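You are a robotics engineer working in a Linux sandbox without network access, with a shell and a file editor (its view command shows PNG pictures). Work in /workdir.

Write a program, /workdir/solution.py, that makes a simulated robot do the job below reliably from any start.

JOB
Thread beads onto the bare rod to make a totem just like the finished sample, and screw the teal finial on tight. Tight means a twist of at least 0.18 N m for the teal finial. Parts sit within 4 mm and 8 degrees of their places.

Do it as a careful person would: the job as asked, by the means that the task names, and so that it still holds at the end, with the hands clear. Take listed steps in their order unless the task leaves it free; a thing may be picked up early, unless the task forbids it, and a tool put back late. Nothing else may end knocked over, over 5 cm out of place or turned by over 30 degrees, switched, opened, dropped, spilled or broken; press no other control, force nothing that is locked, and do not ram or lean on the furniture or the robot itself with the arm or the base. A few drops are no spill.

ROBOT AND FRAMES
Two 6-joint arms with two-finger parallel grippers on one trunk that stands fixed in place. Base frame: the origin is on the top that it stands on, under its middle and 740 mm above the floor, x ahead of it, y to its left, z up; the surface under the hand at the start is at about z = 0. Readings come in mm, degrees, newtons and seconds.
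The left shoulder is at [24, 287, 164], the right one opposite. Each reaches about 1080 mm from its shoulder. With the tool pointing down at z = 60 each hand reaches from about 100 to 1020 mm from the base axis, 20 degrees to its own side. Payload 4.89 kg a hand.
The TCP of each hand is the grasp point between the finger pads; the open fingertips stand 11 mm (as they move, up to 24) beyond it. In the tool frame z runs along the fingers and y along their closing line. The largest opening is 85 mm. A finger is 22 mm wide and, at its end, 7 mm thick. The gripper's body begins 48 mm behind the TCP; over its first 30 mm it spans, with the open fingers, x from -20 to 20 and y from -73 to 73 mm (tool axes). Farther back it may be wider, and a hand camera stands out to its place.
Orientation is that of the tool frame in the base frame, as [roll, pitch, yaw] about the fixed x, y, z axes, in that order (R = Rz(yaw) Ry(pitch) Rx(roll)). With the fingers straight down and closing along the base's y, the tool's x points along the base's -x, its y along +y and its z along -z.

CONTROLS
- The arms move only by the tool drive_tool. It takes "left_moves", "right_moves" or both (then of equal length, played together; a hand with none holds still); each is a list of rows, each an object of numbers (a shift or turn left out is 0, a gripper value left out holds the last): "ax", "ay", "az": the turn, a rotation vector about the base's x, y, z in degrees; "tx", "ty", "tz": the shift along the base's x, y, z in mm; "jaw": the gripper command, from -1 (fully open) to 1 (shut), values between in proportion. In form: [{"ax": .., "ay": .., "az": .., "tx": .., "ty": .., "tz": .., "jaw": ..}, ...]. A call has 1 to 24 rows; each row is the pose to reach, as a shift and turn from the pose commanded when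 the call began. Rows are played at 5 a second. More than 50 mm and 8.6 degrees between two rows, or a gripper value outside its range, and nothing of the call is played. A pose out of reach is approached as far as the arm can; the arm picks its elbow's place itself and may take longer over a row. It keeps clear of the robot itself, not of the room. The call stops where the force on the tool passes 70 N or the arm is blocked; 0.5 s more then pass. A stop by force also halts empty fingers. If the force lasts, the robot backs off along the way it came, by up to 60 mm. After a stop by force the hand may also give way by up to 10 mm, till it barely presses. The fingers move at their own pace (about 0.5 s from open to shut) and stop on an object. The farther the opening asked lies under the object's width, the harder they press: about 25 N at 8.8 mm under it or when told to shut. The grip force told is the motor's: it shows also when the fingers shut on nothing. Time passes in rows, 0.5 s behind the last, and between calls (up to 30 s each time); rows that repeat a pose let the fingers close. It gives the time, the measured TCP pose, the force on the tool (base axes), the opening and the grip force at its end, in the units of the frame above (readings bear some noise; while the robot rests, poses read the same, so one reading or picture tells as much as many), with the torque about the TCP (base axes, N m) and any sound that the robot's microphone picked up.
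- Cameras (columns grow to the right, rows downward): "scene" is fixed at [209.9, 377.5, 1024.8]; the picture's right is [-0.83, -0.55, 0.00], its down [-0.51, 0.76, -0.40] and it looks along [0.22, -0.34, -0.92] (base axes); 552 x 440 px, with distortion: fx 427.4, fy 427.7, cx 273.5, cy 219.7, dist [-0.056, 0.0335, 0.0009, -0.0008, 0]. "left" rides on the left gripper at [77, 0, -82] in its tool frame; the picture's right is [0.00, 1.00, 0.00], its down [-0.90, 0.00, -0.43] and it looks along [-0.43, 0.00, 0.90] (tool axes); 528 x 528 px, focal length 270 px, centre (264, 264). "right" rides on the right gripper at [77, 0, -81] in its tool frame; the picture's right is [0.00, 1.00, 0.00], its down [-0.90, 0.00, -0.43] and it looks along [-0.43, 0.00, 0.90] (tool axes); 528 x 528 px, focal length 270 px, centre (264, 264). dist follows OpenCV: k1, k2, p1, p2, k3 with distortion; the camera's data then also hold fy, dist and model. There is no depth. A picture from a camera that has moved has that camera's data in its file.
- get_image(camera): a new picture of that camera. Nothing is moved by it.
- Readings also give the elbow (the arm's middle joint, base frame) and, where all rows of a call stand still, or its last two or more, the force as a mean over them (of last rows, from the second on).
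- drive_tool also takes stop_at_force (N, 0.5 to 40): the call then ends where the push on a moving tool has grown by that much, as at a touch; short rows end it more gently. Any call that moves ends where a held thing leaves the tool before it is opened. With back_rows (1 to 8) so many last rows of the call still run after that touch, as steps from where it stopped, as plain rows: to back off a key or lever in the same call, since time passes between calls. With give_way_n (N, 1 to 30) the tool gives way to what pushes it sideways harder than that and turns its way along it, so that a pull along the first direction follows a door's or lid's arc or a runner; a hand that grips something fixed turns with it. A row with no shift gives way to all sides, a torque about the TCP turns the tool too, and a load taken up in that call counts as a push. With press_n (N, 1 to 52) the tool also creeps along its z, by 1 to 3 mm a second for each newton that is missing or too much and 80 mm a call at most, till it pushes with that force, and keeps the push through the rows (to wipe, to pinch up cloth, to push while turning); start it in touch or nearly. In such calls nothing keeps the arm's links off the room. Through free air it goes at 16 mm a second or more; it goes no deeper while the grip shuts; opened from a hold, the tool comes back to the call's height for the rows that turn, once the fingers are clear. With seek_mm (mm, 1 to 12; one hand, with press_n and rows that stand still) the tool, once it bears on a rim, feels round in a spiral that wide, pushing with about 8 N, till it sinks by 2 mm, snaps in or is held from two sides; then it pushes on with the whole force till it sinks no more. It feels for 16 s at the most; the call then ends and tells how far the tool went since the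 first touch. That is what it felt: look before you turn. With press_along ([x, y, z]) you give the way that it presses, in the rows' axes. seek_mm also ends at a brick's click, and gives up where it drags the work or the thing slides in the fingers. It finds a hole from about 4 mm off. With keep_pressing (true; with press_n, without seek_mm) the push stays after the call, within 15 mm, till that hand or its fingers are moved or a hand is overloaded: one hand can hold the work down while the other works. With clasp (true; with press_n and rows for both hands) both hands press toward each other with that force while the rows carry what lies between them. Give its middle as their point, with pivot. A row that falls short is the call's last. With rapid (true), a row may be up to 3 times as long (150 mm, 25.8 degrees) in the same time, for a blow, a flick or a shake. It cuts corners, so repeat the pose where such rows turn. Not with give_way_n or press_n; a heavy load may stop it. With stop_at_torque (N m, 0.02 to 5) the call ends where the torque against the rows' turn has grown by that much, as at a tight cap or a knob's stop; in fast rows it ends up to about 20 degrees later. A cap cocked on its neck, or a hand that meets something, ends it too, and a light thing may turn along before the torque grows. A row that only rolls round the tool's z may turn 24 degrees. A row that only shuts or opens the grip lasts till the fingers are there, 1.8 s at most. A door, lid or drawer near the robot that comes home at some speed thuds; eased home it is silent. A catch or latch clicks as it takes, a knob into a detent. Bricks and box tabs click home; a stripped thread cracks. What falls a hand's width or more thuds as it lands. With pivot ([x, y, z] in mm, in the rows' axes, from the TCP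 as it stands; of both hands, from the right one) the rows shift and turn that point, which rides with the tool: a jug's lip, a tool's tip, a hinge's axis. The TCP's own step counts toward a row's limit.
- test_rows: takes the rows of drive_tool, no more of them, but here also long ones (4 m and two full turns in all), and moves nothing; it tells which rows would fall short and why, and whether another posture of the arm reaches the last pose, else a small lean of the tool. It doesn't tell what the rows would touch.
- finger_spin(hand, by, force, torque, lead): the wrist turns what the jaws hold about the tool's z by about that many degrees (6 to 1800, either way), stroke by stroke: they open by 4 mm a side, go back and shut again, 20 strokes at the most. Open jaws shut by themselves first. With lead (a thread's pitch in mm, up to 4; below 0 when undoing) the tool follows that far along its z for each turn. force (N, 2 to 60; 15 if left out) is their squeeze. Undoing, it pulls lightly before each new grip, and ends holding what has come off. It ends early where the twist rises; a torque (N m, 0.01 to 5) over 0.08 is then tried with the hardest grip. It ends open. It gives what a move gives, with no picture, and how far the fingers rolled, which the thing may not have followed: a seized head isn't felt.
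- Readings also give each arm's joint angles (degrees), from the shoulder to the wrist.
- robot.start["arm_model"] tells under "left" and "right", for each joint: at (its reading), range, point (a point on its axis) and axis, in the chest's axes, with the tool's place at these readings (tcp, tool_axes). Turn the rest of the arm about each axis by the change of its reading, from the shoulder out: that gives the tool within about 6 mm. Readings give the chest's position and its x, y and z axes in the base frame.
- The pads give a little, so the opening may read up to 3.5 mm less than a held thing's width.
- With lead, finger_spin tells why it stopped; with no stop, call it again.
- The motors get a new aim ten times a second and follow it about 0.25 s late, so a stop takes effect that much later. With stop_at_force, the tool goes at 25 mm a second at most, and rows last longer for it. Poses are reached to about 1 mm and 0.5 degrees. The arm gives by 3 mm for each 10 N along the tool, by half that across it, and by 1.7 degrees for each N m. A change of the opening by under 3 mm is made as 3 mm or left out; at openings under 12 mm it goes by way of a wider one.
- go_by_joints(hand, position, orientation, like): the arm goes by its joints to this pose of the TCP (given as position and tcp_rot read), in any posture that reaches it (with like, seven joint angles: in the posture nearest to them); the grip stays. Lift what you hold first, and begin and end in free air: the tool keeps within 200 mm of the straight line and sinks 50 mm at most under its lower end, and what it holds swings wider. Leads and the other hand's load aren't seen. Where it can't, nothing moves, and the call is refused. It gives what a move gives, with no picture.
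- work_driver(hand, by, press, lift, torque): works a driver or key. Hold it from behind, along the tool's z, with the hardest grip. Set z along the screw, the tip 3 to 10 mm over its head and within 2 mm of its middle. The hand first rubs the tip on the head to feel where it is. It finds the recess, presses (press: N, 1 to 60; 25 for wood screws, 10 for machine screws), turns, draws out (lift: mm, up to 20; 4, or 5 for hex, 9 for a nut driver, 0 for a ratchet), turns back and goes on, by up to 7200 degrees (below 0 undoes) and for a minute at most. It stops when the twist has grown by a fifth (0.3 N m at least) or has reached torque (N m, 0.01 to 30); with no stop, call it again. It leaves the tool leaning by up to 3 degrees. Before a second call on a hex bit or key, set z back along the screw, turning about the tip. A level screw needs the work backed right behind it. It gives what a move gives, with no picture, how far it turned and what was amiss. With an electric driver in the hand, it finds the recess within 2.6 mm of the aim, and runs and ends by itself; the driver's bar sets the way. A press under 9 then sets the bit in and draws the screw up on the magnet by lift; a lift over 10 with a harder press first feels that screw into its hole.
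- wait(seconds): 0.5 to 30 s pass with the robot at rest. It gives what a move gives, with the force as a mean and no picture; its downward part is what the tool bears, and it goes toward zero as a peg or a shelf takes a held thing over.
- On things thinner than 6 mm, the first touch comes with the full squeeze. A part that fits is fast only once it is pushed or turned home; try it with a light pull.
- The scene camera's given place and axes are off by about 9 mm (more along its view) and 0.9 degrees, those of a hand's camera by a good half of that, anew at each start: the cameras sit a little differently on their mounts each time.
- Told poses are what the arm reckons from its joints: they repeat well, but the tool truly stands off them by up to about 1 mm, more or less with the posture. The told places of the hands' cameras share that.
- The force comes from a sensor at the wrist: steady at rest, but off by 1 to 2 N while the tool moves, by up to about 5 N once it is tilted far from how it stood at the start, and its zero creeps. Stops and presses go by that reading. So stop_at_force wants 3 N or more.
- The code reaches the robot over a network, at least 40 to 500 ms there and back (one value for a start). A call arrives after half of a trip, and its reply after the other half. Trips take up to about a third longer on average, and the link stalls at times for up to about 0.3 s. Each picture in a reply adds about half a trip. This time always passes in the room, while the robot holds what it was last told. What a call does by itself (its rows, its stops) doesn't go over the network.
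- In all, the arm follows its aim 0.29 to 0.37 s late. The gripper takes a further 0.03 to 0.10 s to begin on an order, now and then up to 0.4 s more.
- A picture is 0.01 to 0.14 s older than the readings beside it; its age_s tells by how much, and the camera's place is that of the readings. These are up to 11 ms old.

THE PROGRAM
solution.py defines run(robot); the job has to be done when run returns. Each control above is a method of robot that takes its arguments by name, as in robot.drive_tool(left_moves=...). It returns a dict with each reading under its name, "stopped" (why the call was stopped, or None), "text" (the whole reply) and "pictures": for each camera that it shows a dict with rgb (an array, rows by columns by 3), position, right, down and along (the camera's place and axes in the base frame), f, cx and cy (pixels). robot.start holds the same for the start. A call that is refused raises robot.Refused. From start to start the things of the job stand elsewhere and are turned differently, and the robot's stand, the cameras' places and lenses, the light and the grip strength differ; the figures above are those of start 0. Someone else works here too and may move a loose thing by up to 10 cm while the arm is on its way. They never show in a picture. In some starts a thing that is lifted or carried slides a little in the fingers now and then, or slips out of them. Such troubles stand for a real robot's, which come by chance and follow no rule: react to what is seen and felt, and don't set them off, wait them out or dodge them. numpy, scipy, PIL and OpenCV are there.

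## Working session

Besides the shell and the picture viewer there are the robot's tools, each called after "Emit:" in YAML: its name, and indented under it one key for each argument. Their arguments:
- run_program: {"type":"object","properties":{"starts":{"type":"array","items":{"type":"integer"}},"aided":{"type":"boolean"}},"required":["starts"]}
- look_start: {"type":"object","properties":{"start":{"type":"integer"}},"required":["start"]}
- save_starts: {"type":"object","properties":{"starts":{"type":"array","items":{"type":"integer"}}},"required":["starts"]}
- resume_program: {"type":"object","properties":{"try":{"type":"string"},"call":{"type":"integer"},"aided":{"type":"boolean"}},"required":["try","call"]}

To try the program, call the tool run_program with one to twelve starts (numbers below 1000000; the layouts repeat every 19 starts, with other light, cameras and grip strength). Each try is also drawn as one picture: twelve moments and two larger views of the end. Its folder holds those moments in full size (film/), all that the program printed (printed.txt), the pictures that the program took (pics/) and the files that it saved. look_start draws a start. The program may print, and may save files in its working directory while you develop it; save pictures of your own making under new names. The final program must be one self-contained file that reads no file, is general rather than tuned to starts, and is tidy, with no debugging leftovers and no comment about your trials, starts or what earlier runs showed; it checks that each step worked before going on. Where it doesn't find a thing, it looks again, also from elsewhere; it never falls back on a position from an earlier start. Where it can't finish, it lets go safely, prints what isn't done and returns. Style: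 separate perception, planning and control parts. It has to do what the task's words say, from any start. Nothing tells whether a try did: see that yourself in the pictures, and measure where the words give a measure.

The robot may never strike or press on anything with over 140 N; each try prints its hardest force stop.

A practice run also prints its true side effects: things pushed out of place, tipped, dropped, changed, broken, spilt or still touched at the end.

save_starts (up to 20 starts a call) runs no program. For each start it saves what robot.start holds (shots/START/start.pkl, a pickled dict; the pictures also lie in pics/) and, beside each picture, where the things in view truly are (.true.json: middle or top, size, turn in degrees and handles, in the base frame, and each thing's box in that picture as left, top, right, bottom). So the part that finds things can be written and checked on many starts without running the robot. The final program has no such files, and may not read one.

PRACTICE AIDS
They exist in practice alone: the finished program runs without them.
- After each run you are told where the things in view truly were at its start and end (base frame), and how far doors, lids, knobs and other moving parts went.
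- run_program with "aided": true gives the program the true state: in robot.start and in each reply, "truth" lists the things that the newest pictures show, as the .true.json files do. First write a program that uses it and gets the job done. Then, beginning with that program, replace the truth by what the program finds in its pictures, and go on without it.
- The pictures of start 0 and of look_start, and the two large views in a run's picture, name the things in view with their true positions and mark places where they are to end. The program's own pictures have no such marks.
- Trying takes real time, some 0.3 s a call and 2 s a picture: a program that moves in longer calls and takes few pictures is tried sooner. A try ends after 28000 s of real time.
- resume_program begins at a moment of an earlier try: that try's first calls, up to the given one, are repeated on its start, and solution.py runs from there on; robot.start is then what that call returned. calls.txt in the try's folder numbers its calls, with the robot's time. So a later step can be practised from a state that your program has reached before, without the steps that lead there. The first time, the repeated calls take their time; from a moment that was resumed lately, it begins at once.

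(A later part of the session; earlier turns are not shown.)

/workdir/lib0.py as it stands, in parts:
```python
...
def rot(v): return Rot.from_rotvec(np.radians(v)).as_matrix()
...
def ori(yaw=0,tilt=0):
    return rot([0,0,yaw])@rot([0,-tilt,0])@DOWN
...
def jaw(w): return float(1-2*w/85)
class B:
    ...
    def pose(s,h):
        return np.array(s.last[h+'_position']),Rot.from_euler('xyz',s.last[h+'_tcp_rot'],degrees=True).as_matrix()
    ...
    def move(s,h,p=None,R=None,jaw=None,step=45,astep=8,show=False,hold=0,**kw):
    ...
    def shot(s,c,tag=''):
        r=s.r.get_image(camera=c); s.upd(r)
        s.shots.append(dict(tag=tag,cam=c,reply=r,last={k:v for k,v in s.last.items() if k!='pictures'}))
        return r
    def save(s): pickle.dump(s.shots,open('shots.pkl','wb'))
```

```bash
cd /workdir; grep -v -E '^(left|right|chest|time)' runs/003_start0/printed.txt | sed -n 1,75p | cut -c1-260
```

```text
move [577.2 141.3 450. ] left [576.5, 141.1, 450.8] [180.0, 0.1, 180.0] stop None F [-0.6, -0.8, -0.4] T [0.11, -0.08, 0.0] gap 85.3 0.1 t 1.5 []
move [380. 380. 420.] left [379.4, 380.2, 419.8] [-179.9, 0.0, 180.0] stop None F [-0.3, 0.1, 0.5] T [-0.02, -0.04, 0.0] gap 85.3 0.0 t 3.9 []
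move [ 501.8 -250.5  450. ] right [501.4, -250.6, 450.1] [-180.0, 0.1, 180.0] stop None F [-0.7, -0.3, -0.2] T [0.04, -0.1, -0.01] gap 85.3 0.0 t 5.6 []
move [ 380. -380.  420.] right [379.9, -380.3, 420.0] [179.8, 0.2, -180.0] stop None F [-0.1, 0.6, 0.5] T [-0.09, 0.0, 0.01] gap 85.3 0.0 t 7.4 []
==== blue disc {'name': 'blue disc bead', 'centre': [469.0, -1.0, 20.0], 'size': [57.0, 54.0, 15.0], 'yaw': 29.0, 'tilt': 0, 'foot_top_z': [12.0, 27.0]}
move [469.  -1. 420.] right [469.3, -0.7, 419.8] [-179.8, 0.0, -180.0] stop None F [-0.3, -0.1, -0.6] T [0.02, -0.06, 0.01] gap 70.0 0.0 t 10.3 []
move [469.   -1.   85.1] right [469.5, -1.2, 85.0] [180.0, 0.0, 180.0] stop None F [-0.4, 0.3, -0.1] T [-0.04, -0.07, 0.02] gap 70.0 0.0 t 12.7 []
move [469.   -1.   35.1] right [469.4, -1.1, 35.0] [180.0, 0.0, 180.0] stop None F [-0.7, 0.5, 0.0] T [-0.07, -0.1, 0.02] gap 70.0 0.0 t 15.9 []
move [469.   -1.   35.1] right [469.3, -1.1, 35.1] [180.0, 0.0, 180.0] stop None F [-1.1, 0.1, 0.4] T [-0.06, -0.11, 0.01] gap 56.0 24.7 t 17.6 []
move [469.  -1. 380.] right [468.6, -1.4, 380.5] [180.0, 0.0, 180.0] stop None F [-0.5, -0.2, -0.8] T [0.02, -0.07, 0.0] gap 56.0 24.7 t 20.0 []
move [334.  23. 380.] right [333.8, 22.4, 379.4] [180.0, 0.0, 180.0] stop None F [0.0, 0.0, -0.8] T [0.01, -0.01, 0.01] gap 56.0 24.9 t 21.9 []
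move [334.   23.  325.6] right [334.1, 22.7, 325.7] [180.0, 0.0, 180.0] stop None F [-0.2, 0.4, -0.3] T [-0.06, -0.03, 0.02] gap 56.0 24.3 t 23.5 []
{'name': 'blue disc bead', 'centre': [334.0, 23.0, 310.0], 'size': [57.0, 54.0, 15.0], 'yaw': 29.0, 'tilt': 0, 'foot_top_z': [302.0, 317.0]} {'name': 'totem foot', 'centre': [334.0, 23.0, 155.0], 'size': [120.0, 120.0, 286.0], 'yaw': -89.0, 'tilt': 0, 'foot_to
move [334.   23.  280.6] right [334.3, 23.2, 280.4] [179.9, 0.0, 180.0] stop None F [-0.6, -0.4, 0.0] T [0.05, -0.08, 0.01] gap 56.0 24.7 t 26.4 []
move [334.   23.  280.6] right [334.2, 23.1, 280.4] [180.0, 0.0, 180.0] stop None F [-0.7, -0.3, 0.5] T [0.03, -0.1, 0.02] gap 70.0 0.0 t 28.3 ['heard: thud']
{'name': 'blue disc bead', 'centre': [334.0, 23.0, 52.0], 'size': [57.0, 54.0, 15.0], 'yaw': 37.0, 'tilt': 0, 'foot_top_z': [44.0, 59.0]}
move [334.  23. 400.] right [333.8, 22.7, 399.9] [179.9, 0.1, 180.0] stop None F [-0.5, 0.1, -0.6] T [-0.03, -0.07, -0.01] gap 70.0 0.2 t 30.0 []
move [ 380. -380.  420.] right [379.8, -379.8, 419.6] [179.7, 0.0, 180.0] stop None F [-0.3, 0.6, 0.1] T [-0.09, -0.03, 0.01] gap 70.0 0.0 t 32.8 []
==== white ring {'name': 'white ring bead', 'centre': [449.0, -105.0, 19.0], 'size': [40.0, 38.0, 14.0], 'yaw': -53.0, 'tilt': 0, 'foot_top_z': [12.0, 26.0]}
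move [ 449. -105.  420.] right [448.7, -105.1, 419.8] [180.0, 0.0, 180.0] stop None F [-0.5, 0.4, 0.7] T [-0.06, -0.08, 0.01] gap 54.0 0.0 t 35.2 []
move [ 449.  -105.    87.3] right [449.4, -104.7, 87.1] [180.0, -0.1, 180.0] stop None F [-0.1, 0.6, 0.3] T [-0.1, -0.03, 0.01] gap 54.0 0.1 t 37.6 []
move [ 449.  -105.    37.3] right [449.1, -104.8, 37.7] [179.9, 0.0, 180.0] stop None F [-0.5, 0.2, 0.1] T [-0.02, -0.07, 0.03] gap 54.0 0.0 t 40.8 []
move [ 449.  -105.    37.3] right [449.2, -104.8, 37.8] [179.9, 0.0, 180.0] stop None F [-0.8, 0.2, 0.0] T [0.01, -0.1, 0.02] gap 40.0 24.6 t 42.4 []
move [ 449. -105.  380.] right [448.7, -105.4, 380.2] [180.0, 0.0, 180.0] stop None F [-0.2, -0.5, -0.9] T [0.05, -0.03, 0.0] gap 40.0 24.6 t 44.8 []
move [334.  23. 380.] right [334.1, 23.3, 379.6] [179.9, 0.0, 180.0] stop None F [-0.4, 0.2, -0.5] T [-0.03, -0.07, 0.01] gap 40.0 24.9 t 46.8 []
move [334.   23.  328.3] right [334.4, 23.0, 328.2] [179.9, 0.0, 180.0] stop None F [-0.3, 0.1, -0.2] T [-0.01, -0.06, 0.03] gap 40.0 24.9 t 48.4 []
{'name': 'white ring bead', 'centre': [334.0, 23.0, 310.0], 'size': [40.0, 38.0, 14.0], 'yaw': -53.0, 'tilt': 0, 'foot_top_z': [303.0, 317.0]} {'name': 'totem foot', 'centre': [334.0, 23.0, 155.0], 'size': [120.0, 120.0, 286.0], 'yaw': -89.0, 'tilt': 0, 'foot_
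move [334.   23.  283.3] right [334.3, 23.1, 283.2] [179.9, 0.0, 180.0] stop None F [-0.2, -0.1, -0.6] T [0.01, -0.04, 0.02] gap 40.0 24.4 t 51.3 []
move [334.   23.  283.3] right [334.3, 23.0, 283.2] [179.9, 0.0, 180.0] stop None F [-0.4, 0.0, -0.1] T [-0.01, -0.07, 0.01] gap 54.0 0.1 t 53.3 ['heard: thud']
{'name': 'white ring bead', 'centre': [334.0, 23.0, 66.0], 'size': [40.0, 38.0, 14.0], 'yaw': -52.0, 'tilt': 0, 'foot_top_z': [59.0, 73.0]}
move [334.  23. 400.] right [333.9, 22.6, 400.1] [179.9, 0.1, 180.0] stop None F [-0.7, 0.2, -0.4] T [-0.03, -0.09, -0.01] gap 54.0 0.1 t 55.0 []
move [ 380. -380.  420.] right [379.7, -380.2, 419.7] [179.7, 0.0, -180.0] stop None F [-0.4, 0.8, -0.4] T [-0.12, -0.04, 0.0] gap 54.0 0.1 t 57.8 []
==== red drum {'name': 'red drum bead', 'centre': [160.0, -65.0, 17.0], 'size': [31.0, 29.0, 24.0], 'yaw': -24.0, 'tilt': 32, 'foot_top_z': [-3.0, 37.0]}
move [160. -65. 420.] right [159.6, -65.1, 419.4] [-179.8, 0.2, -180.0] stop None F [-0.1, 0.1, -0.2] T [0.0, -0.03, 0.01] gap 44.8 0.0 t 60.4 []
move [160.  -65.   87.3] right [159.8, -65.2, 87.4] [-180.0, -0.1, 180.0] stop None F [-0.1, -0.1, 0.2] T [0.01, -0.02, 0.0] gap 44.8 0.0 t 62.8 []
move [160.  -65.   37.3] right [160.4, -64.8, 37.2] [179.9, 0.0, 180.0] stop None F [-0.2, 0.3, 0.0] T [-0.03, -0.02, 0.02] gap 44.8 0.1 t 66.2 []
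move [160.  -65.   37.3] right [160.3, -64.9, 37.3] [179.9, 0.0, 180.0] stop None F [-0.2, 0.1, 0.4] T [-0.03, -0.01, 0.0] gap 30.8 24.9 t 67.8 []
move [160. -65. 380.] right [160.1, -65.1, 380.1] [179.9, 0.0, 180.0] stop None F [-0.3, 0.1, -0.6] T [0.0, -0.04, 0.0] gap 30.8 24.2 t 70.2 []
move [334.  23. 380.] right [335.2, 23.1, 379.8] [179.9, 0.0, 180.0] stop None F [-0.2, 0.4, -0.2] T [-0.07, -0.05, 0.0] gap 30.8 25.2 t 72.5 []
move [334.   23.  335.3] right [333.9, 22.3, 335.4] [179.9, 0.0, 180.0] stop None F [-0.5, 0.4, -0.8] T [-0.06, -0.07, 0.01] gap 30.8 24.8 t 73.8 []
{'name': 'red drum bead', 'centre': [334.0, 23.0, 315.0], 'size': [31.0, 29.0, 24.0], 'yaw': -24.0, 'tilt': 32, 'foot_top_z': [294.0, 335.0]} {'name': 'totem foot', 'centre': [334.0, 23.0, 155.0], 'size': [120.0, 120.0, 286.0], 'yaw': -89.0, 'tilt': 0, 'foot_t
move [334.   23.  290.3] right [334.1, 22.6, 334.3] [179.9, 0.0, 180.0] stop stopped in row 1 (right hand): the force on the tool changed by as much as was asked; the commanded pose now lies on the row's line, as far along as the tool got F [-0.6, 0.2, -0.4] T
move [334.1  22.6 334.3] right [332.0, 23.2, 319.4] [-179.8, -0.5, -180.0] stop stopped in row 3 (right hand): it sank and bears again, or is held from two sides; the commanded pose is now the measured one F [0.1, 0.3, 0.0] T [-0.04, -0.03, 0.03] gap 30.8 24.5
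the right tool went since the first touch: [-1.8, 0.4, -14.3]
stopped in row 3 (right hand): it sank and bears again, or is held from two sides; the commanded pose is now the measured one
move [332.   23.2 319.4] right [332.0, 23.2, 319.4] [-179.8, -0.5, -180.0] stop None F [-0.5, 0.4, -0.1] T [-0.05, -0.06, 0.02] gap 44.8 0.1 t 82.7 ['heard: thud']
{'name': 'red drum bead', 'centre': [335.0, 22.0, 85.0], 'size': [31.0, 29.0, 24.0], 'yaw': -28.0, 'tilt': 0, 'foot_top_z': [73.0, 97.0]}
move [334.  23. 400.] right [333.7, 23.5, 400.0] [-179.9, -0.4, -180.0] stop None F [-0.7, 0.0, -0.6] T [-0.01, -0.1, 0.01] gap 44.8 0.1 t 84.3 []
move [ 380. -380.  420.] right [379.4, -380.2, 419.3] [180.0, -0.5, -180.0] stop None F [-0.4, 0.1, -0.4] T [-0.03, -0.03, 0.01] gap 44.8 0.1 t 87.1 []
==== green cone {'name': 'green cone bead', 'centre': [241.0, -333.0, 24.0], 'size': [50.0, 48.0, 24.0], 'yaw': -90.0, 'tilt': 0, 'foot_top_z': [12.0, 36.0]}
move [ 241. -333.  420.] right [240.5, -332.9, 419.9] [-179.9, 0.2, 180.0] stop None F [-0.2, 0.1, -0.7] T [0.0, -0.05, -0.01] gap 64.0 0.1 t 88.7 []
move [ 241.  -333.    87.8] right [240.9, -333.3, 137.1] [-180.0, -0.1, 180.0] stop None F [0.1, -0.1, -0.4] T [0.0, 0.0, 0.0] gap 64.0 0.0 t 90.9 []
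move [ 241.  -333.    37.8] right [240.8, -333.3, 137.0] [-180.0, 0.0, 180.0] stop None F [-0.3, 0.1, -0.3] T [-0.01, -0.05, 0.01] gap 64.0 0.0 t 91.9 []
move [ 241.  -333.    37.8] right [240.8, -333.3, 137.0] [-180.0, 0.0, 180.0] stop None F [0.0, 0.2, -0.1] T [-0.03, -0.01, 0.01] gap 0.0 19.9 t 93.7 []
move [ 241. -333.  380.] right [240.3, -332.8, 479.0] [180.0, 0.2, -180.0] stop None F [-0.7, 0.7, 0.1] T [-0.09, -0.09, 0.0] gap 0.0 19.7 t 96.1 []
move [334.  23. 380.] right [334.3, 22.6, 479.5] [179.9, 0.0, 180.0] stop None F [-0.8, 0.3, -0.2] T [-0.05, -0.11, 0.02] gap 0.0 19.7 t 99.9 []
move [334.   23.  328.8] right [333.8, 22.4, 427.9] [-180.0, 0.0, 180.0] stop None F [-0.1, 0.1, 0.0] T [-0.02, 0.0, 0.01] gap 0.0 19.6 t 102.3 []
{'name': 'green cone bead', 'centre': [241.0, -333.0, 24.0], 'size': [50.0, 48.0, 24.0], 'yaw': -90.0, 'tilt': 0, 'foot_top_z': [12.0, 36.0]} {'name': 'totem foot', 'centre': [334.0, 23.0, 155.0], 'size': [120.0, 120.0, 286.0], 'yaw': -89.0, 'tilt': 0, 'foot_t
move [334.   23.  283.8] right [334.0, 23.5, 382.8] [-180.0, 0.0, 180.0] stop None F [0.0, 0.3, -0.2] T [-0.05, 0.0, 0.01] gap 0.0 20.1 t 105.2 []
move [334.   23.  283.8] right [334.0, 23.5, 382.8] [-180.0, 0.0, 180.0] stop None F [-0.1, 0.2, 0.1] T [-0.04, -0.01, 0.02] gap 64.4 0.1 t 107.3 []
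{'name': 'green cone bead', 'centre': [241.0, -333.0, 24.0], 'size': [50.0, 48.0, 24.0], 'yaw': -90.0, 'tilt': 0, 'foot_top_z': [12.0, 36.0]}
move [334.  23. 400.] right [333.5, 23.3, 499.3] [179.9, 0.1, 180.0] stop None F [-0.4, 0.4, -0.4] T [-0.06, -0.05, 0.0] gap 64.4 0.1 t 109.0 []
move [ 380. -380.  420.] right [379.2, -379.9, 519.4] [179.7, 0.0, 180.0] stop None F [-0.1, 0.5, 0.1] T [-0.07, 0.0, -0.01] gap 64.4 0.0 t 111.8 []
==== yellow ball {'name': 'yellow ball bead', 'centre': [376.0, 388.0, 26.0], 'size': [40.0, 38.0, 28.0], 'yaw': 41.0, 'tilt': 0, 'foot_top_z': [12.0, 40.0]}
move [376. 388. 420.] left [376.1, 387.5, 419.6] [180.0, 0.0, 180.0] stop None F [-0.7, -0.1, -0.4] T [0.02, -0.11, 0.0] gap 54.5 0.2 t 113.5 []
move [376.  388.   91.3] left [375.8, 387.5, 91.1] [180.0, -0.1, 180.0] stop None F [-0.5, 0.1, 0.1] T [-0.01, -0.06, 0.01] gap 54.5 0.0 t 115.9 []
move [376.  388.   41.3] left [376.1, 387.7, 41.4] [180.0, 0.0, 180.0] stop None F [0.1, -0.1, -0.1] T [0.01, 0.01, 0.0] gap 54.5 0.0 t 119.1 []
move [376.  388.   41.3] left [376.1, 387.6, 41.5] [180.0, 0.0, 180.0] stop None F [-0.5, 0.0, -0.4] T [0.0, -0.05, 0.0] gap 38.4 25.1 t 120.9 []
move [376. 388. 380.] left [375.8, 387.8, 380.0] [180.0, -0.1, 180.0] stop None F [-0.1, -0.2, -1.1] T [0.03, -0.02, -0.01] gap 38.4 25.3 t 123.4 []
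move [334.  23. 380.] left [333.6, 22.6, 379.9] [180.0, 0.0, 180.0] stop None F [-0.1, 0.3, -0.6] T [-0.04, -0.01, 0.0] gap 38.4 24.8 t 126.5 []
move [334.   23.  332.3] left [333.7, 22.7, 332.3] [180.0, 0.0, 180.0] stop None F [-0.3, -0.8, -0.3] T [0.11, -0.05, -0.01] gap 38.4 24.6 t 128.1 []
{'name': 'yellow ball bead', 'centre': [333.0, 23.0, 317.0], 'size': [40.0, 38.0, 28.0], 'yaw': 41.0, 'tilt': 0, 'foot_top_z': [303.0, 331.0]} {'name': 'totem foot', 'centre': [334.0, 23.0, 155.0], 'size': [120.0, 120.0, 286.0], 'yaw': -89.0, 'tilt': 0, 'foot_
move [334.   23.  287.3] left [333.8, 22.5, 287.3] [180.0, 0.0, 180.0] stop None F [-0.3, -0.5, -0.7] T [0.06, -0.04, 0.0] gap 38.4 25.3 t 131.1 []
move [334.   23.  287.3] left [333.8, 22.5, 287.4] [180.0, 0.0, 180.0] stop None F [-0.4, -0.5, -0.2] T [0.07, -0.05, 0.0] gap 54.0 0.0 t 133.0 ['heard: thud']
{'name': 'yellow ball bead', 'centre': [333.0, 23.0, 111.0], 'size': [40.0, 38.0, 28.0], 'yaw': 29.0, 'tilt': 0, 'foot_top_z': [97.0, 125.0]}
```

View /workdir/runs/003_start0/film.png

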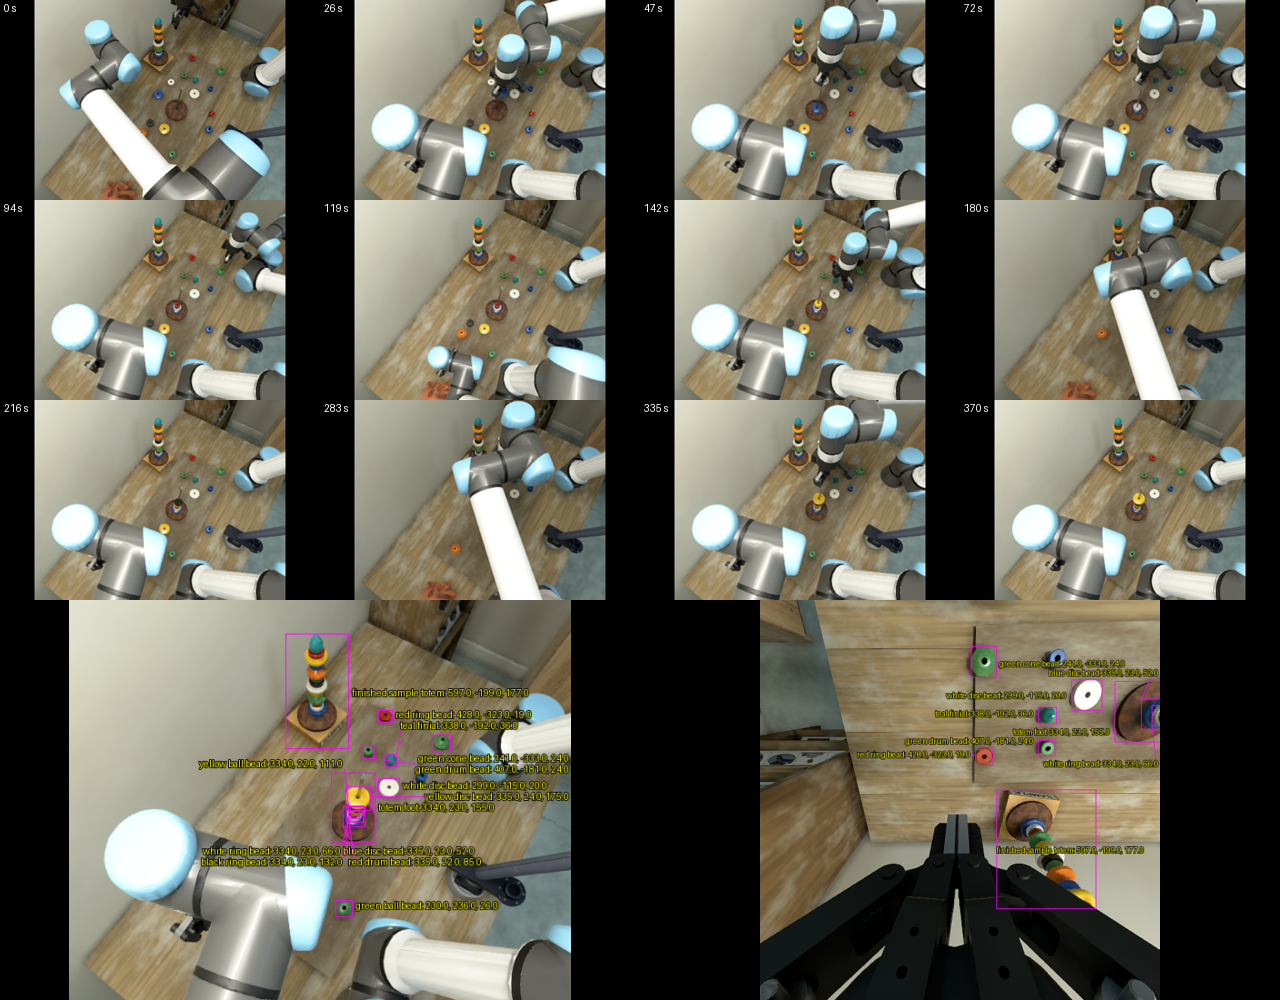

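```bash
cd /workdir; cat lib0.py > solution.py; cat >> solution.py <<'EOF'
def look(b,h,target,dist,yaw,elev,tag,px=-12):
    # camera axis (raised by px degrees in the picture) meets target; elev = view angle from vertical
    R=ori(yaw,elev-25.5)
    d=rot([0,0,yaw])@rot([0,-(elev+px),0])@np.array([0,0,-1.])
    p=np.array(target)-d*dist-R@np.array([77,0,-82.])
    b.move(h,p,R,hold=1); b.shot(h,tag)
def run(robot):
    b=B(robot)
    home={'left':[350,520,450],'right':[350,-520,450]}
    for h in ['left','right']:
        p,R=b.pose(h); b.move(h,[p[0],p[1],450]); b.move(h,home[h],ori())
    r=robot.test_rows(right_moves=[dict(tx=-110,ty=190),dict(tx=-110,ty=190,tz=-410)]); print(r)
    r=robot.test_rows(right_moves=[dict(tx=0,ty=10)]); print(r)
    for h,s in [('left',1),('right',-1)]:
        for yaw,el,d in [(0,10,450),(-60,10,350),(60,10,350),(110,25,250),(0,50,250),(-70,45,250),(0,0,220)]:
            look(b,h,[360,s*270,12],d,yaw*s,el,'calib')
        b.move(h,[400,s*350,300],ori()); b.move(h,home[h],ori())
    # gripper from the side
    b.move('left',[400,200,420],ori(0,0))
    b.move('right',[400,-300,480],ori(60,40))
    look(b,'right',[400,200,520],330,90,90,'gripper',px=-10)
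    b.move('left',None,ori(-90,0)); b.shot('right','gripper')
    b.move('left',jaw=jaw(40),hold=2); b.shot('right','gripper')
    b.move('left',home['left'],ori(),jaw=-1)
    b.move('right',[400,-300,480],ori(0,0))
    b.move('right',[400,-300,250],ori(0,0))
    for z in [110,200,300,340]:
        look(b,'right',[597,-199,z],170,35,85,'sample',px=-8)
    b.move('right',[400,-300,420],ori(0,0))
    look(b,'right',[334,23,285],130,60,75,'rod',px=-8)
    look(b,'right',[334,23,40],200,100,65,'foot',px=-8)
    b.move('right',[380,-200,420],ori(90,0))
    look(b,'right',[20,0,100],400,135,60,'mast',px=-8)
    b.move('right',[400,-250,420],ori(0,0))
    look(b,'right',[20,0,100],450,0,-30,'mast',px=-8)
    b.move('right',[334,-60,420],ori(0,0),jaw=1)
    b.move('right',[334,-20,305],ori(0,0))
    for y in [0,4,6,8,10,12,14,18]:
        b.move('right',[334,y,305],hold=3,stop_at_force=6); b.shot('scene','push'); print(b.T['totem foot'])
        if b.last['stopped']: break
    b.move('right',[334,-20,305],step=3); b.move('right',[334,-20,420]); b.move('right',home['right'])
    b.save()
EOF
```

```text
(no output)
```

Emit:
run_program:
  starts: [0]
  aided: true

```text
start 0: the program ran to its end; ended at 142 s after 89 calls; force stops 0; side effects: none; picture: runs/004_start0/film.png
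truly, at the start (base frame, mm): totem foot middle [334.0, 23.0, 155.0], turned -89.0 degrees; blue disc bead middle [469.0, -1.0, 20.0], turned 29.0 degrees; white ring bead middle [449.0, -105.0, 19.0], turned -53.0 degrees; red drum bead middle [160.0, -65.0, 17.0], turned -24.0 degrees; green cone bead middle [241.0, -333.0, 24.0], turned -90.0 degrees; yellow ball bead middle [376.0, 388.0, 26.0], turned 41.0 degrees; white disc bead middle [299.0, -115.0, 20.0], turned 75.0 degrees; black ring bead middle [413.0, 162.0, 19.0], turned 96.0 degrees; green drum bead middle [407.0, -181.0, 24.0], turned 48.0 degrees; orange cone bead middle [417.0, 232.0, 24.0], turned -11.0 degrees; blue ball bead middle [134.0, 21.0, 14.0], turned 5.0 degrees; yellow disc bead middle [332.0, 148.0, 20.0], turned -89.0 degrees; red ring bead middle [428.0, -323.0, 19.0], turned -160.0 degrees; teal finial middle [338.0, -192.0, 36.0], turned 91.0 degrees; finished sample totem middle [597.0, -199.0, 177.0], turned -98.0 degrees; bead board middle [334.0, 23.0, 6.0], turned -89.0 degrees
truly, at the end (base frame, mm): totem foot middle [334.0, 23.0, 155.0], turned -89.0 degrees; blue disc bead middle [469.0, -1.0, 20.0], turned 29.0 degrees; white ring bead middle [449.0, -105.0, 19.0], turned -53.0 degrees; red drum bead middle [160.0, -65.0, 17.0], turned -24.0 degrees; green cone bead middle [241.0, -333.0, 24.0], turned -90.0 degrees; yellow ball bead middle [376.0, 388.0, 26.0], turned 41.0 degrees; white disc bead middle [299.0, -115.0, 20.0], turned 75.0 degrees; black ring bead middle [413.0, 162.0, 19.0], turned 96.0 degrees; green drum bead middle [407.0, -181.0, 24.0], turned 48.0 degrees; orange cone bead middle [417.0, 232.0, 24.0], turned -11.0 degrees; blue ball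 bead middle [134.0, 21.0, 14.0], turned 5.0 degrees; yellow disc bead middle [332.0, 148.0, 20.0], turned -89.0 degrees; red ring bead middle [428.0, -323.0, 19.0], turned -160.0 degrees; teal finial middle [338.0, -192.0, 36.0], turned 91.0 degrees; orange t-shirt middle [309.0, 571.0, 35.0], its own corners (two of the hem, then the upper outer ends) [[229.0, 576.0, 2.0], [306.0, 595.0, 2.0], [326.0, 471.0, 1.0], [249.0, 643.0, 3.0]], the middle of its top edge [402.0, 519.0, 2.0], 18% lying open
, 'yaw': -89.0, 'tilt': 0, 'foot_top_z': [12.0, 298.0]}
move [334.   4. 305.] right [333.7, 3.7, 305.1] [-180.0, 0.1, -180.0] stop None F [-0.3, -0.1, 0.2] T [0.02, -0.07, 0.01] gap 0.0 16.0 t 122.0 []
{'name': 'totem foot', 'centre': [334.0, 23.0, 155.0], 'size': [120.0, 120.0, 286.0], 'yaw': -89.0, 'tilt': 0, 'foot_top_z': [12.0, 298.0]}
move [334.   6. 305.] right [334.2, 5.3, 305.3] [-180.0, 0.1, -180.0] stop None F [-0.4, 0.0, 0.2] T [0.0, -0.08, 0.0] gap 0.0 16.4 t 123.9 []
{'name': 'totem foot', 'centre': [334.0, 23.0, 155.0], 'size': [120.0, 120.0, 286.0], 'yaw': -89.0, 'tilt': 0, 'foot_top_z': [12.0, 298.0]}
move [334.   8. 305.] right [334.3, 6.4, 305.3] [-179.8, 0.1, -180.0] stop None F [0.5, -4.4, -0.1] T [0.01, -0.08, -0.01] gap 0.0 16.9 t 125.8 []
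{'name': 'totem foot', 'centre': [334.0, 23.0, 155.0], 'size': [120.0, 120.0, 286.0], 'yaw': -89.0, 'tilt': 0, 'foot_top_z': [12.0, 298.0]}
move [334.  10. 305.] right [334.7, 9.1, 305.9] [-179.9, 0.1, -180.0] stop None F [-0.7, -4.3, 0.3] T [-0.03, -0.11, 0.0] gap 0.0 16.9 t 127.8 []
{'name': 'totem foot', 'centre': [334.0, 24.0, 156.0], 'size': [120.0, 120.0, 286.0], 'yaw': -89.0, 'tilt': 1, 'foot_top_z': [12.0, 299.0]}
move [334.  12. 305.] right [334.4, 10.6, 305.9] [-179.9, 0.1, -180.0] stop None F [0.0, -4.7, 1.0] T [0.01, -0.02, 0.0] gap 0.0 16.5 t 129.7 []
{'name': 'totem foot', 'centre': [334.0, 25.0, 156.0], 'size': [120.0, 120.0, 286.0], 'yaw': -89.0, 'tilt': 1, 'foot_top_z': [12.0, 300.0]}
move [334.  14. 305.] right [335.0, 12.8, 306.4] [-179.9, 0.1, -180.0] stop None F [-0.5, -5.2, 2.9] T [0.03, -0.12, 0.0] gap 0.0 16.8 t 131.6 []
{'name': 'totem foot', 'centre': [334.0, 26.0, 156.0], 'size': [120.0, 120.0, 286.0], 'yaw': -89.0, 'tilt': 1, 'foot_top_z': [12.0, 301.0]}
move [334.  18. 305.] right [334.9, 16.7, 305.9] [-179.9, 0.1, -180.0] stop None F [-0.7, -5.0, 2.8] T [0.01, -0.13, 0.01] gap 0.0 16.7 t 133.5 []
{'name': 'totem foot', 'centre': [334.0, 28.0, 157.0], 'size': [120.0, 120.0, 286.0], 'yaw': -89.0, 'tilt': 2, 'foot_top_z': [12.0, 302.0]}
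move [334. -20. 305.] right [334.7, -19.9, 304.8] [180.0, 0.1, -180.0] stop None F [-0.6, 0.4, 0.0] T [-0.06, -0.06, 0.01] gap 0.0 17.3 t 137.2 []
move [334. -20. 420.] right [333.7, -20.5, 419.9] [180.0, 0.1, -180.0] stop None F [-0.2, 0.0, -0.9] T [0.0, -0.04, -0.01] gap 0.0 16.8 t 138.6 []
move [ 350. -520.  450.] right [349.7, -520.1, 449.8] [179.8, 0.1, -180.0] stop None F [0.1, 0.2, -0.6] T [-0.03, 0.02, 0.01] gap 0.0 16.5 t 141.8 []
```

```bash
cd /workdir; grep -v '^move' runs/004_start0/printed.txt | head -3 | cut -c1-1500; cat > sheet.py <<'EOF'
import pickle,numpy as np,cv2,sys
S=pickle.load(open(sys.argv[1],'rb')); tags=sys.argv[2].split(','); cols=int(sys.argv[3]); sz=int(sys.argv[4]) if len(sys.argv)>4 else 528
ims=[]
for i,s in enumerate(S):
    if any(s['tag'].startswith(t) for t in tags):
        im=cv2.resize(s['reply']['pictures'][s['cam']]['rgb'][:,:,::-1],(sz,sz),interpolation=cv2.INTER_AREA); cv2.putText(im,str(i),(5,20),0,.6,(0,0,255),2); ims.append(im)
while len(ims)%cols: ims.append(ims[0]*0)
cv2.imwrite('tmp/a.png',np.vstack([np.hstack(ims[i:i+cols]) for i in range(0,len(ims),cols)]))
EOF
python3 sheet.py runs/004_start0/shots.pkl gripper,sample,rod,foot,mast 4 500
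```

```text
{'stopped': None, 'text': "right hand would fall short: row 2 (row 2: the arm would meet the robot's body; short by 97.0 mm and 0.0 degrees; no clear posture reaches the last pose from here; it does with the tool turned by [-11.0, 11.0, 0.0] degrees about the base axes)", 'right hand would fall short': "row 2 (row 2: the arm would meet the robot's body; short by 97.0 mm and 0.0 degrees; no clear posture reaches the last pose from here; it does with the tool turned by [-11.0, 11.0, 0.0] degrees about the base axes)", 'truth': [{'name': 'totem foot', 'centre': [334.0, 23.0, 155.0], 'size': [120.0, 120.0, 286.0], 'yaw': -89.0, 'tilt': 0, 'foot_top_z': [12.0, 298.0]}, {'name': 'blue disc bead', 'centre': [469.0, -1.0, 20.0], 'size': [57.0, 54.0, 15.0], 'yaw': 29.0, 'tilt': 0, 'foot_top_z': [12.0, 27.0]}, {'name': 'white ring bead', 'centre': [449.0, -105.0, 19.0], 'size': [40.0, 38.0, 14.0], 'yaw': -53.0, 'tilt': 0, 'foot_top_z': [12.0, 26.0]}, {'name': 'red drum bead', 'centre': [160.0, -65.0, 17.0], 'size': [31.0, 29.0, 24.0], 'yaw': -24.0, 'tilt': 32, 'foot_top_z': [-3.0, 37.0]}, {'name': 'green cone bead', 'centre': [241.0, -333.0, 24.0], 'size': [50.0, 48.0, 24.0], 'yaw': -90.0, 'tilt': 0, 'foot_top_z': [12.0, 36.0]}, {'name': 'yellow ball bead', 'centre': [376.0, 388.0, 26.0], 'size': [40.0, 38.0, 28.0], 'yaw': 41.0, 'tilt': 0, 'foot_top_z': [12.0, 40.0]}, {'name': 'white disc bead', 'centre': [299.0, -115.0, 20.0], 'size': [57.0, 54.0, 15.0], 'yaw': 75.0, 'tilt': 0, 'foot_
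{'stopped': None, 'text': 'every row is in reach', 'every row is in reach': '', 'truth': [{'name': 'totem foot', 'centre': [334.0, 23.0, 155.0], 'size': [120.0, 120.0, 286.0], 'yaw': -89.0, 'tilt': 0, 'foot_top_z': [12.0, 298.0]}, {'name': 'blue disc bead', 'centre': [469.0, -1.0, 20.0], 'size': [57.0, 54.0, 15.0], 'yaw': 29.0, 'tilt': 0, 'foot_top_z': [12.0, 27.0]}, {'name': 'white ring bead', 'centre': [449.0, -105.0, 19.0], 'size': [40.0, 38.0, 14.0], 'yaw': -53.0, 'tilt': 0, 'foot_top_z': [12.0, 26.0]}, {'name': 'red drum bead', 'centre': [160.0, -65.0, 17.0], 'size': [31.0, 29.0, 24.0], 'yaw': -24.0, 'tilt': 32, 'foot_top_z': [-3.0, 37.0]}, {'name': 'green cone bead', 'centre': [241.0, -333.0, 24.0], 'size': [50.0, 48.0, 24.0], 'yaw': -90.0, 'tilt': 0, 'foot_top_z': [12.0, 36.0]}, {'name': 'yellow ball bead', 'centre': [376.0, 388.0, 26.0], 'size': [40.0, 38.0, 28.0], 'yaw': 41.0, 'tilt': 0, 'foot_top_z': [12.0, 40.0]}, {'name': 'white disc bead', 'centre': [299.0, -115.0, 20.0], 'size': [57.0, 54.0, 15.0], 'yaw': 75.0, 'tilt': 0, 'foot_top_z': [12.0, 27.0]}, {'name': 'black ring bead', 'centre': [413.0, 162.0, 19.0], 'size': [40.0, 38.0, 14.0], 'yaw': 96.0, 'tilt': 0, 'foot_top_z': [12.0, 26.0]}, {'name': 'green drum bead', 'centre': [407.0, -181.0, 24.0], 'size': [31.0, 29.0, 24.0], 'yaw': 48.0, 'tilt': 0, 'foot_top_z': [12.0, 36.0]}, {'name': 'orange cone bead', 'centre': [417.0, 232.0, 24.0], 'size': [50.0, 48.0, 24.0], 'yaw': -11.0, 'tilt': 0, 'foot_top_z': [12.0, 3
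{'name': 'totem foot', 'centre': [334.0, 23.0, 155.0], 'size': [120.0, 120.0, 286.0], 'yaw': -89.0, 'tilt': 0, 'foot_top_z': [12.0, 298.0]}
```

View /workdir/tmp/a.png

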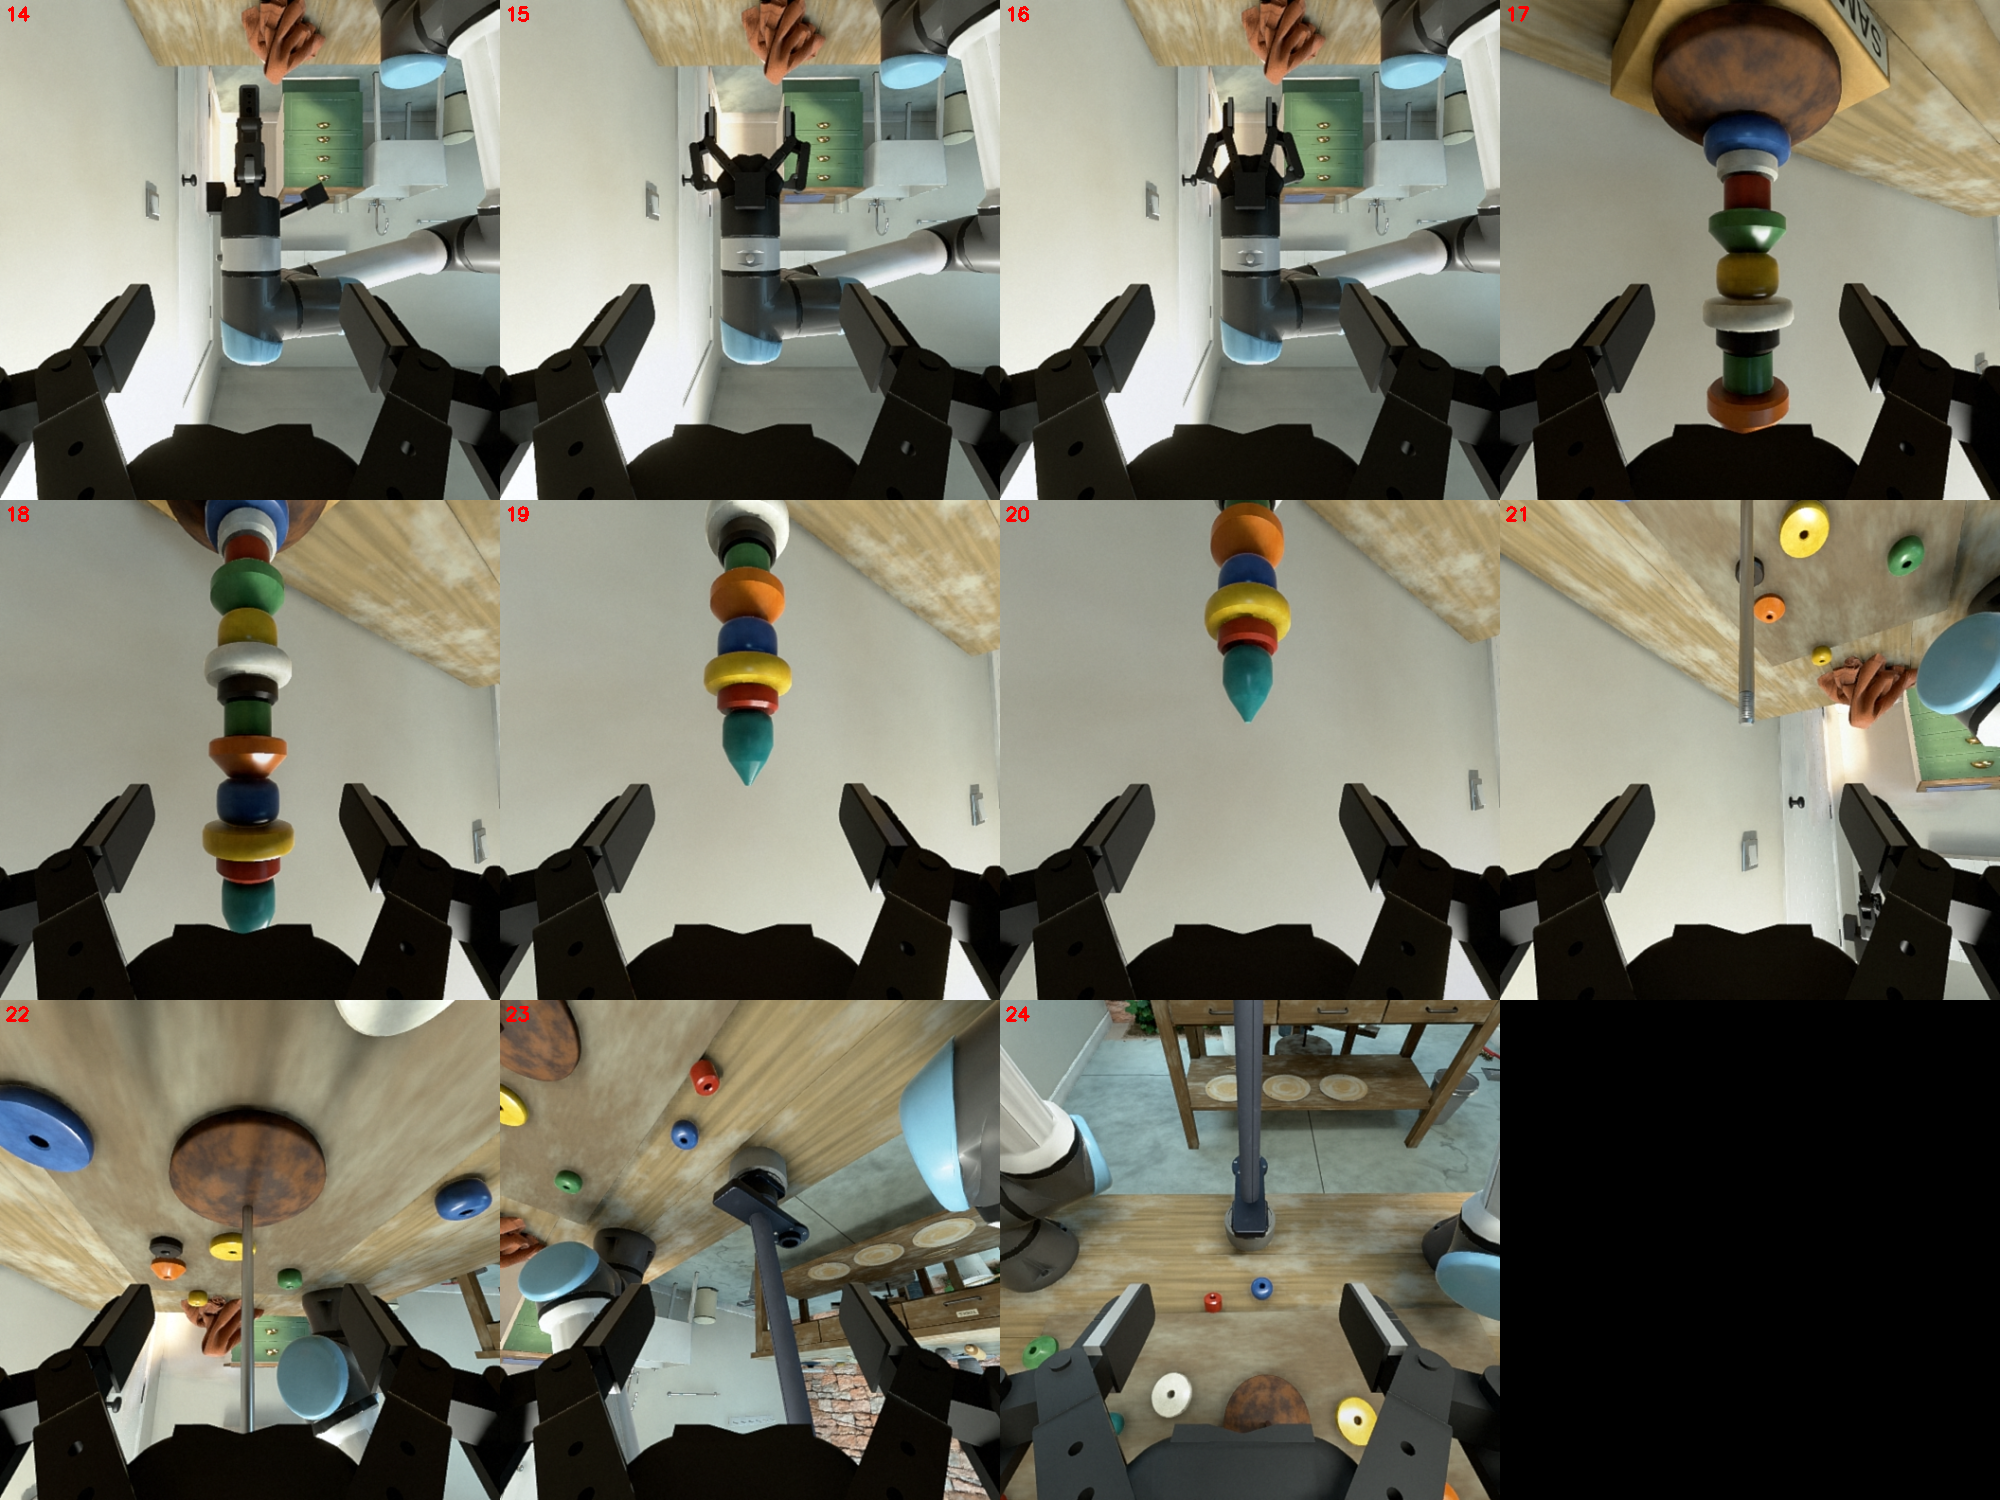

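```bash
cd /workdir; cat > calib_test.py <<'EOF'
import pickle,numpy as np,cv2,time,sys
from scipy.spatial.transform import Rotation as Rot
from scipy.optimize import least_squares
S=pickle.load(open(sys.argv[1],'rb'))
def cam(p): 
    R=np.array([p['right'],p['down'],p['along']]).T
    return np.array(p['position'],float),Rot.from_matrix(R).as_matrix()
def adj(c,x): return c[0]+c[1]@x[:3], c[1]@Rot.from_rotvec(np.radians(x[3:])).as_matrix()
f=270.5
def proj(c,X):
    Y=(X-c[0])@c[1]; return Y[...,:2]/Y[...,2:]*f+263.5
def rays(c,uv):
    d=np.c_[(uv-263.5)/f,np.ones(len(uv))]@c[1].T; return d/np.linalg.norm(d,axis=1)[:,None]
out={}
for h in ['left','right']:
    t0=time.time()
    V=[s['reply']['pictures'][h] for s in S if s['cam']==h and s['tag']=='calib']
    C=[cam(v) for v in V]
    ctr=np.array([360,270 if h=='left' else -270]); N=700; res=1.0
    gx,gy=np.meshgrid(np.arange(N),np.arange(N)); G=np.stack([ctr[0]+(gx-N/2)*res,ctr[1]+(gy-N/2)*res,np.full(gx.shape,12.)],-1)
    F=[]
    sift=cv2.SIFT_create(contrastThreshold=0.01)
    for v,c in zip(V,C):
        uv=proj(c,G).astype(np.float32); ok=(((G-c[0])@c[1][:,2])>10)&(uv[...,0]>3)&(uv[...,0]<524)&(uv[...,1]>3)&((uv[...,1]<285)|((abs(uv[...,0]-264)<70)&(uv[...,1]<430)))
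        g=cv2.cvtColor(v['rgb'],cv2.COLOR_RGB2GRAY)
        w=cv2.remap(g,uv[...,0],uv[...,1],cv2.INTER_CUBIC)
        k,d=sift.detectAndCompute(w,cv2.erode(ok.astype(np.uint8),np.ones((15,15))))
        P=np.array([q.pt for q in k]); X=np.c_[ctr+(P-N/2)*res,np.full(len(P),12.)]
        F.append((X,proj(c,X),d))
    M=[]
    for i in range(len(V)):
        for j in range(i):
            mask=(np.linalg.norm(F[i][0][:,None]-F[j][0][None],axis=2)<45).astype(np.uint8)
            m=cv2.BFMatcher().knnMatch(F[i][2],F[j][2],2,mask=mask)
            m=[a[0] for a in m if len(a)==2 and a[0].distance<0.7*a[1].distance]
            if len(m)>5: M.append((i,j,F[i][1][[a.queryIdx for a in m]],F[j][1][[a.trainIdx for a in m]]))
    print(h,[len(x[0]) for x in F],[len(m[2]) for m in M])
    def resid(x):
        A=[adj(c,x) for c in C]; r=[]
        for i,j,a,b in M:
            da,db=rays(A[i],a),rays(A[j],b); n=np.cross(da,db); n/=np.linalg.norm(n,axis=1)[:,None]
            r.append(n@(A[i][0]-A[j][0]))
        return np.concatenate(r)
    x=np.zeros(6)
    for sc in [3,1,.5]:
        r=least_squares(resid,x,loss='cauchy',f_scale=sc); x=r.x
    print(np.round(x,2),'med',np.median(abs(r.fun)),np.median(abs(resid(x*0))),time.time()-t0)
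    out[h]=x
pickle.dump(out,open('tmp/cal.pkl','wb'))
for s in S[:14]:
    h=s['cam']; c=cam(s['reply']['pictures'][h]); L=s['last']; R=Rot.from_euler('xyz',L[h+'_tcp_rot'],degrees=True).as_matrix()
    print(h,np.round(R.T@(c[0]-L[h+'_position']),2),np.round(np.degrees(Rot.from_matrix(R.T@c[1]).as_euler('xyz')),2))
EOF
python3 calib_test.py runs/004_start0/shots.pkl; python3 -c "
import pickle
for s in range(19):
    d=pickle.load(open(f'shots/{s}/start.pkl','rb'))
    print(s,[(k,sorted(set(p)-{'position','right','down','along','rgb','age_s','f','cx','cy'}),p['f'],p['cx']) for k,p in d['pictures'].items() if k!='scene'])
" | sort -k2 | uniq -f1 -c
```

```text
left [3347, 1966, 1847, 810, 1049, 951, 388] [316, 280, 227, 71, 106, 58, 147, 118, 116, 71, 82, 73, 77, 78, 88, 86, 61, 48, 47, 36, 30]
[-2.85  0.75  0.18 -0.16 -0.35 -0.11] med 0.6867586319990957 4.479459878118473 2.2452406883239746
right [3249, 2078, 2387, 820, 1094, 1117, 595] [366, 442, 378, 122, 145, 119, 134, 99, 104, 74, 153, 138, 168, 108, 130, 158, 96, 152, 86, 68, 83]
[ 3.23  7.13  0.83 -0.41 -0.26  0.32] med 0.5496708118246771 6.2035494198875964 2.2520875930786133
left [ 77.43   0.22 -82.29] [-2.559e+01 -6.000e-02  8.993e+01]
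left [ 77.58  -0.39 -82.46] [-2.545e+01  6.000e-02  8.995e+01]
left [ 77.57  -0.26 -82.06] [-2.558e+01 -2.000e-02  9.003e+01]
left [ 77.55  -0.49 -82.46] [-2.558e+01 -6.000e-02  9.002e+01]
left [ 77.09  -0.46 -82.24] [-2.550e+01  5.000e-02  9.001e+01]
left [ 77.4   -0.66 -82.36] [-25.38   0.09  89.99]
left [ 77.74  -0.29 -82.44] [-2.559e+01 -1.000e-02  8.997e+01]
right [ 76.88  -0.99 -80.26] [-25.34   0.14  89.97]
right [ 77.18  -1.15 -79.99] [-2.553e+01  4.000e-02  9.001e+01]
right [ 77.63  -1.2  -79.76] [-2.551e+01  2.000e-02  8.990e+01]
right [ 77.65  -1.3  -79.93] [-25.36   0.    89.99]
right [ 77.47  -1.28 -79.9 ] [-25.49   0.12  90.04]
right [ 77.57  -1.03 -79.98] [-2.553e+01 -4.000e-02  9.001e+01]
right [ 77.69  -1.14 -79.94] [-2.558e+01  4.000e-02  8.990e+01]
     19 0 [('right', [], 270.5, 264.0), ('left', [], 270.5, 264.0)]
```

```bash
cd /workdir; python3 - <<'EOF'
import re
s=open('calib_test.py').read()
s=s.replace("    out[h]=x\n","""    out[h]=x
    def resid2(y):
        A=[adj(adj(c,y[:6]),y[6+6*k:12+6*k]) for k,c in enumerate(C)]; r=[]
        for i,j,a,b in M:
            da,db=rays(A[i],a),rays(A[j],b); n=np.cross(da,db); n/=np.linalg.norm(n,axis=1)[:,None]
            e=n@(A[i][0]-A[j][0])/.4
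            r.append(np.sign(e)*np.sqrt(np.log1p(e*e)))
        return np.concatenate(r+[(y[6:].reshape(-1,6)/[.5,.5,.5,.08,.08,.08]).ravel()])
    r=least_squares(resid2,np.r_[x,np.zeros(6*len(C))],max_nfev=20); print(np.round(r.x.reshape(-1,6),2),np.median(abs(r.fun))*.4)
    print([v['age_s'] for v in V])
""").split('for s in S[:14]')[0]
open('calib_test.py','w').write(s)
EOF
python3 calib_test.py runs/004_start0/shots.pkl
```

```text
left [3347, 1966, 1847, 810, 1049, 951, 388] [316, 280, 227, 71, 106, 58, 147, 118, 116, 71, 82, 73, 77, 78, 88, 86, 61, 48, 47, 36, 30]
[-2.85  0.75  0.18 -0.16 -0.35 -0.11] med 0.6867586319990957 4.479459878118473 2.1922006607055664
[[-2.97  0.47  1.99 -0.16 -0.3  -0.26]
 [-0.2  -0.2   1.25  0.02 -0.02  0.02]
 [ 0.05 -0.02  0.31 -0.01  0.01  0.01]
 [-0.05 -0.04  0.28  0.03 -0.01  0.02]
 [ 0.02 -0.06 -0.21 -0.02 -0.03  0.03]
 [ 0.2   0.09 -0.13 -0.02 -0.01 -0.01]
 [-0.1   0.22 -0.4  -0.02  0.05 -0.01]
 [ 0.08  0.   -1.1   0.02  0.01 -0.06]] 0.4519656653855586
[0.026, 0.018, 0.016, 0.015, 0.042, 0.018, 0.03]
right [3249, 2078, 2387, 820, 1094, 1117, 595] [366, 442, 378, 122, 145, 119, 134, 99, 104, 74, 153, 138, 168, 108, 130, 158, 96, 152, 86, 68, 83]
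[ 3.23  7.13  0.83 -0.41 -0.26  0.32] med 0.5496708118246771 6.2035494198875964 2.245518922805786
[[ 2.87  6.3   3.39 -0.46 -0.18  0.22]
 [-0.02 -0.8   1.62 -0.03 -0.04 -0.01]
 [-0.42 -0.17  0.31  0.04  0.03 -0.02]
 [-0.17 -0.25  0.4  -0.    0.04 -0.  ]
 [ 0.18  0.29 -0.5   0.   -0.01 -0.03]
 [ 0.18  0.19 -0.38 -0.01 -0.01  0.04]
 [-0.01  0.28 -0.35 -0.01  0.01  0.01]
 [ 0.25  0.47 -1.11  0.03 -0.02  0.01]] 0.3837582124134113
[0.037, 0.029, 0.037, 0.025, 0.045, 0.042, 0.02]
```

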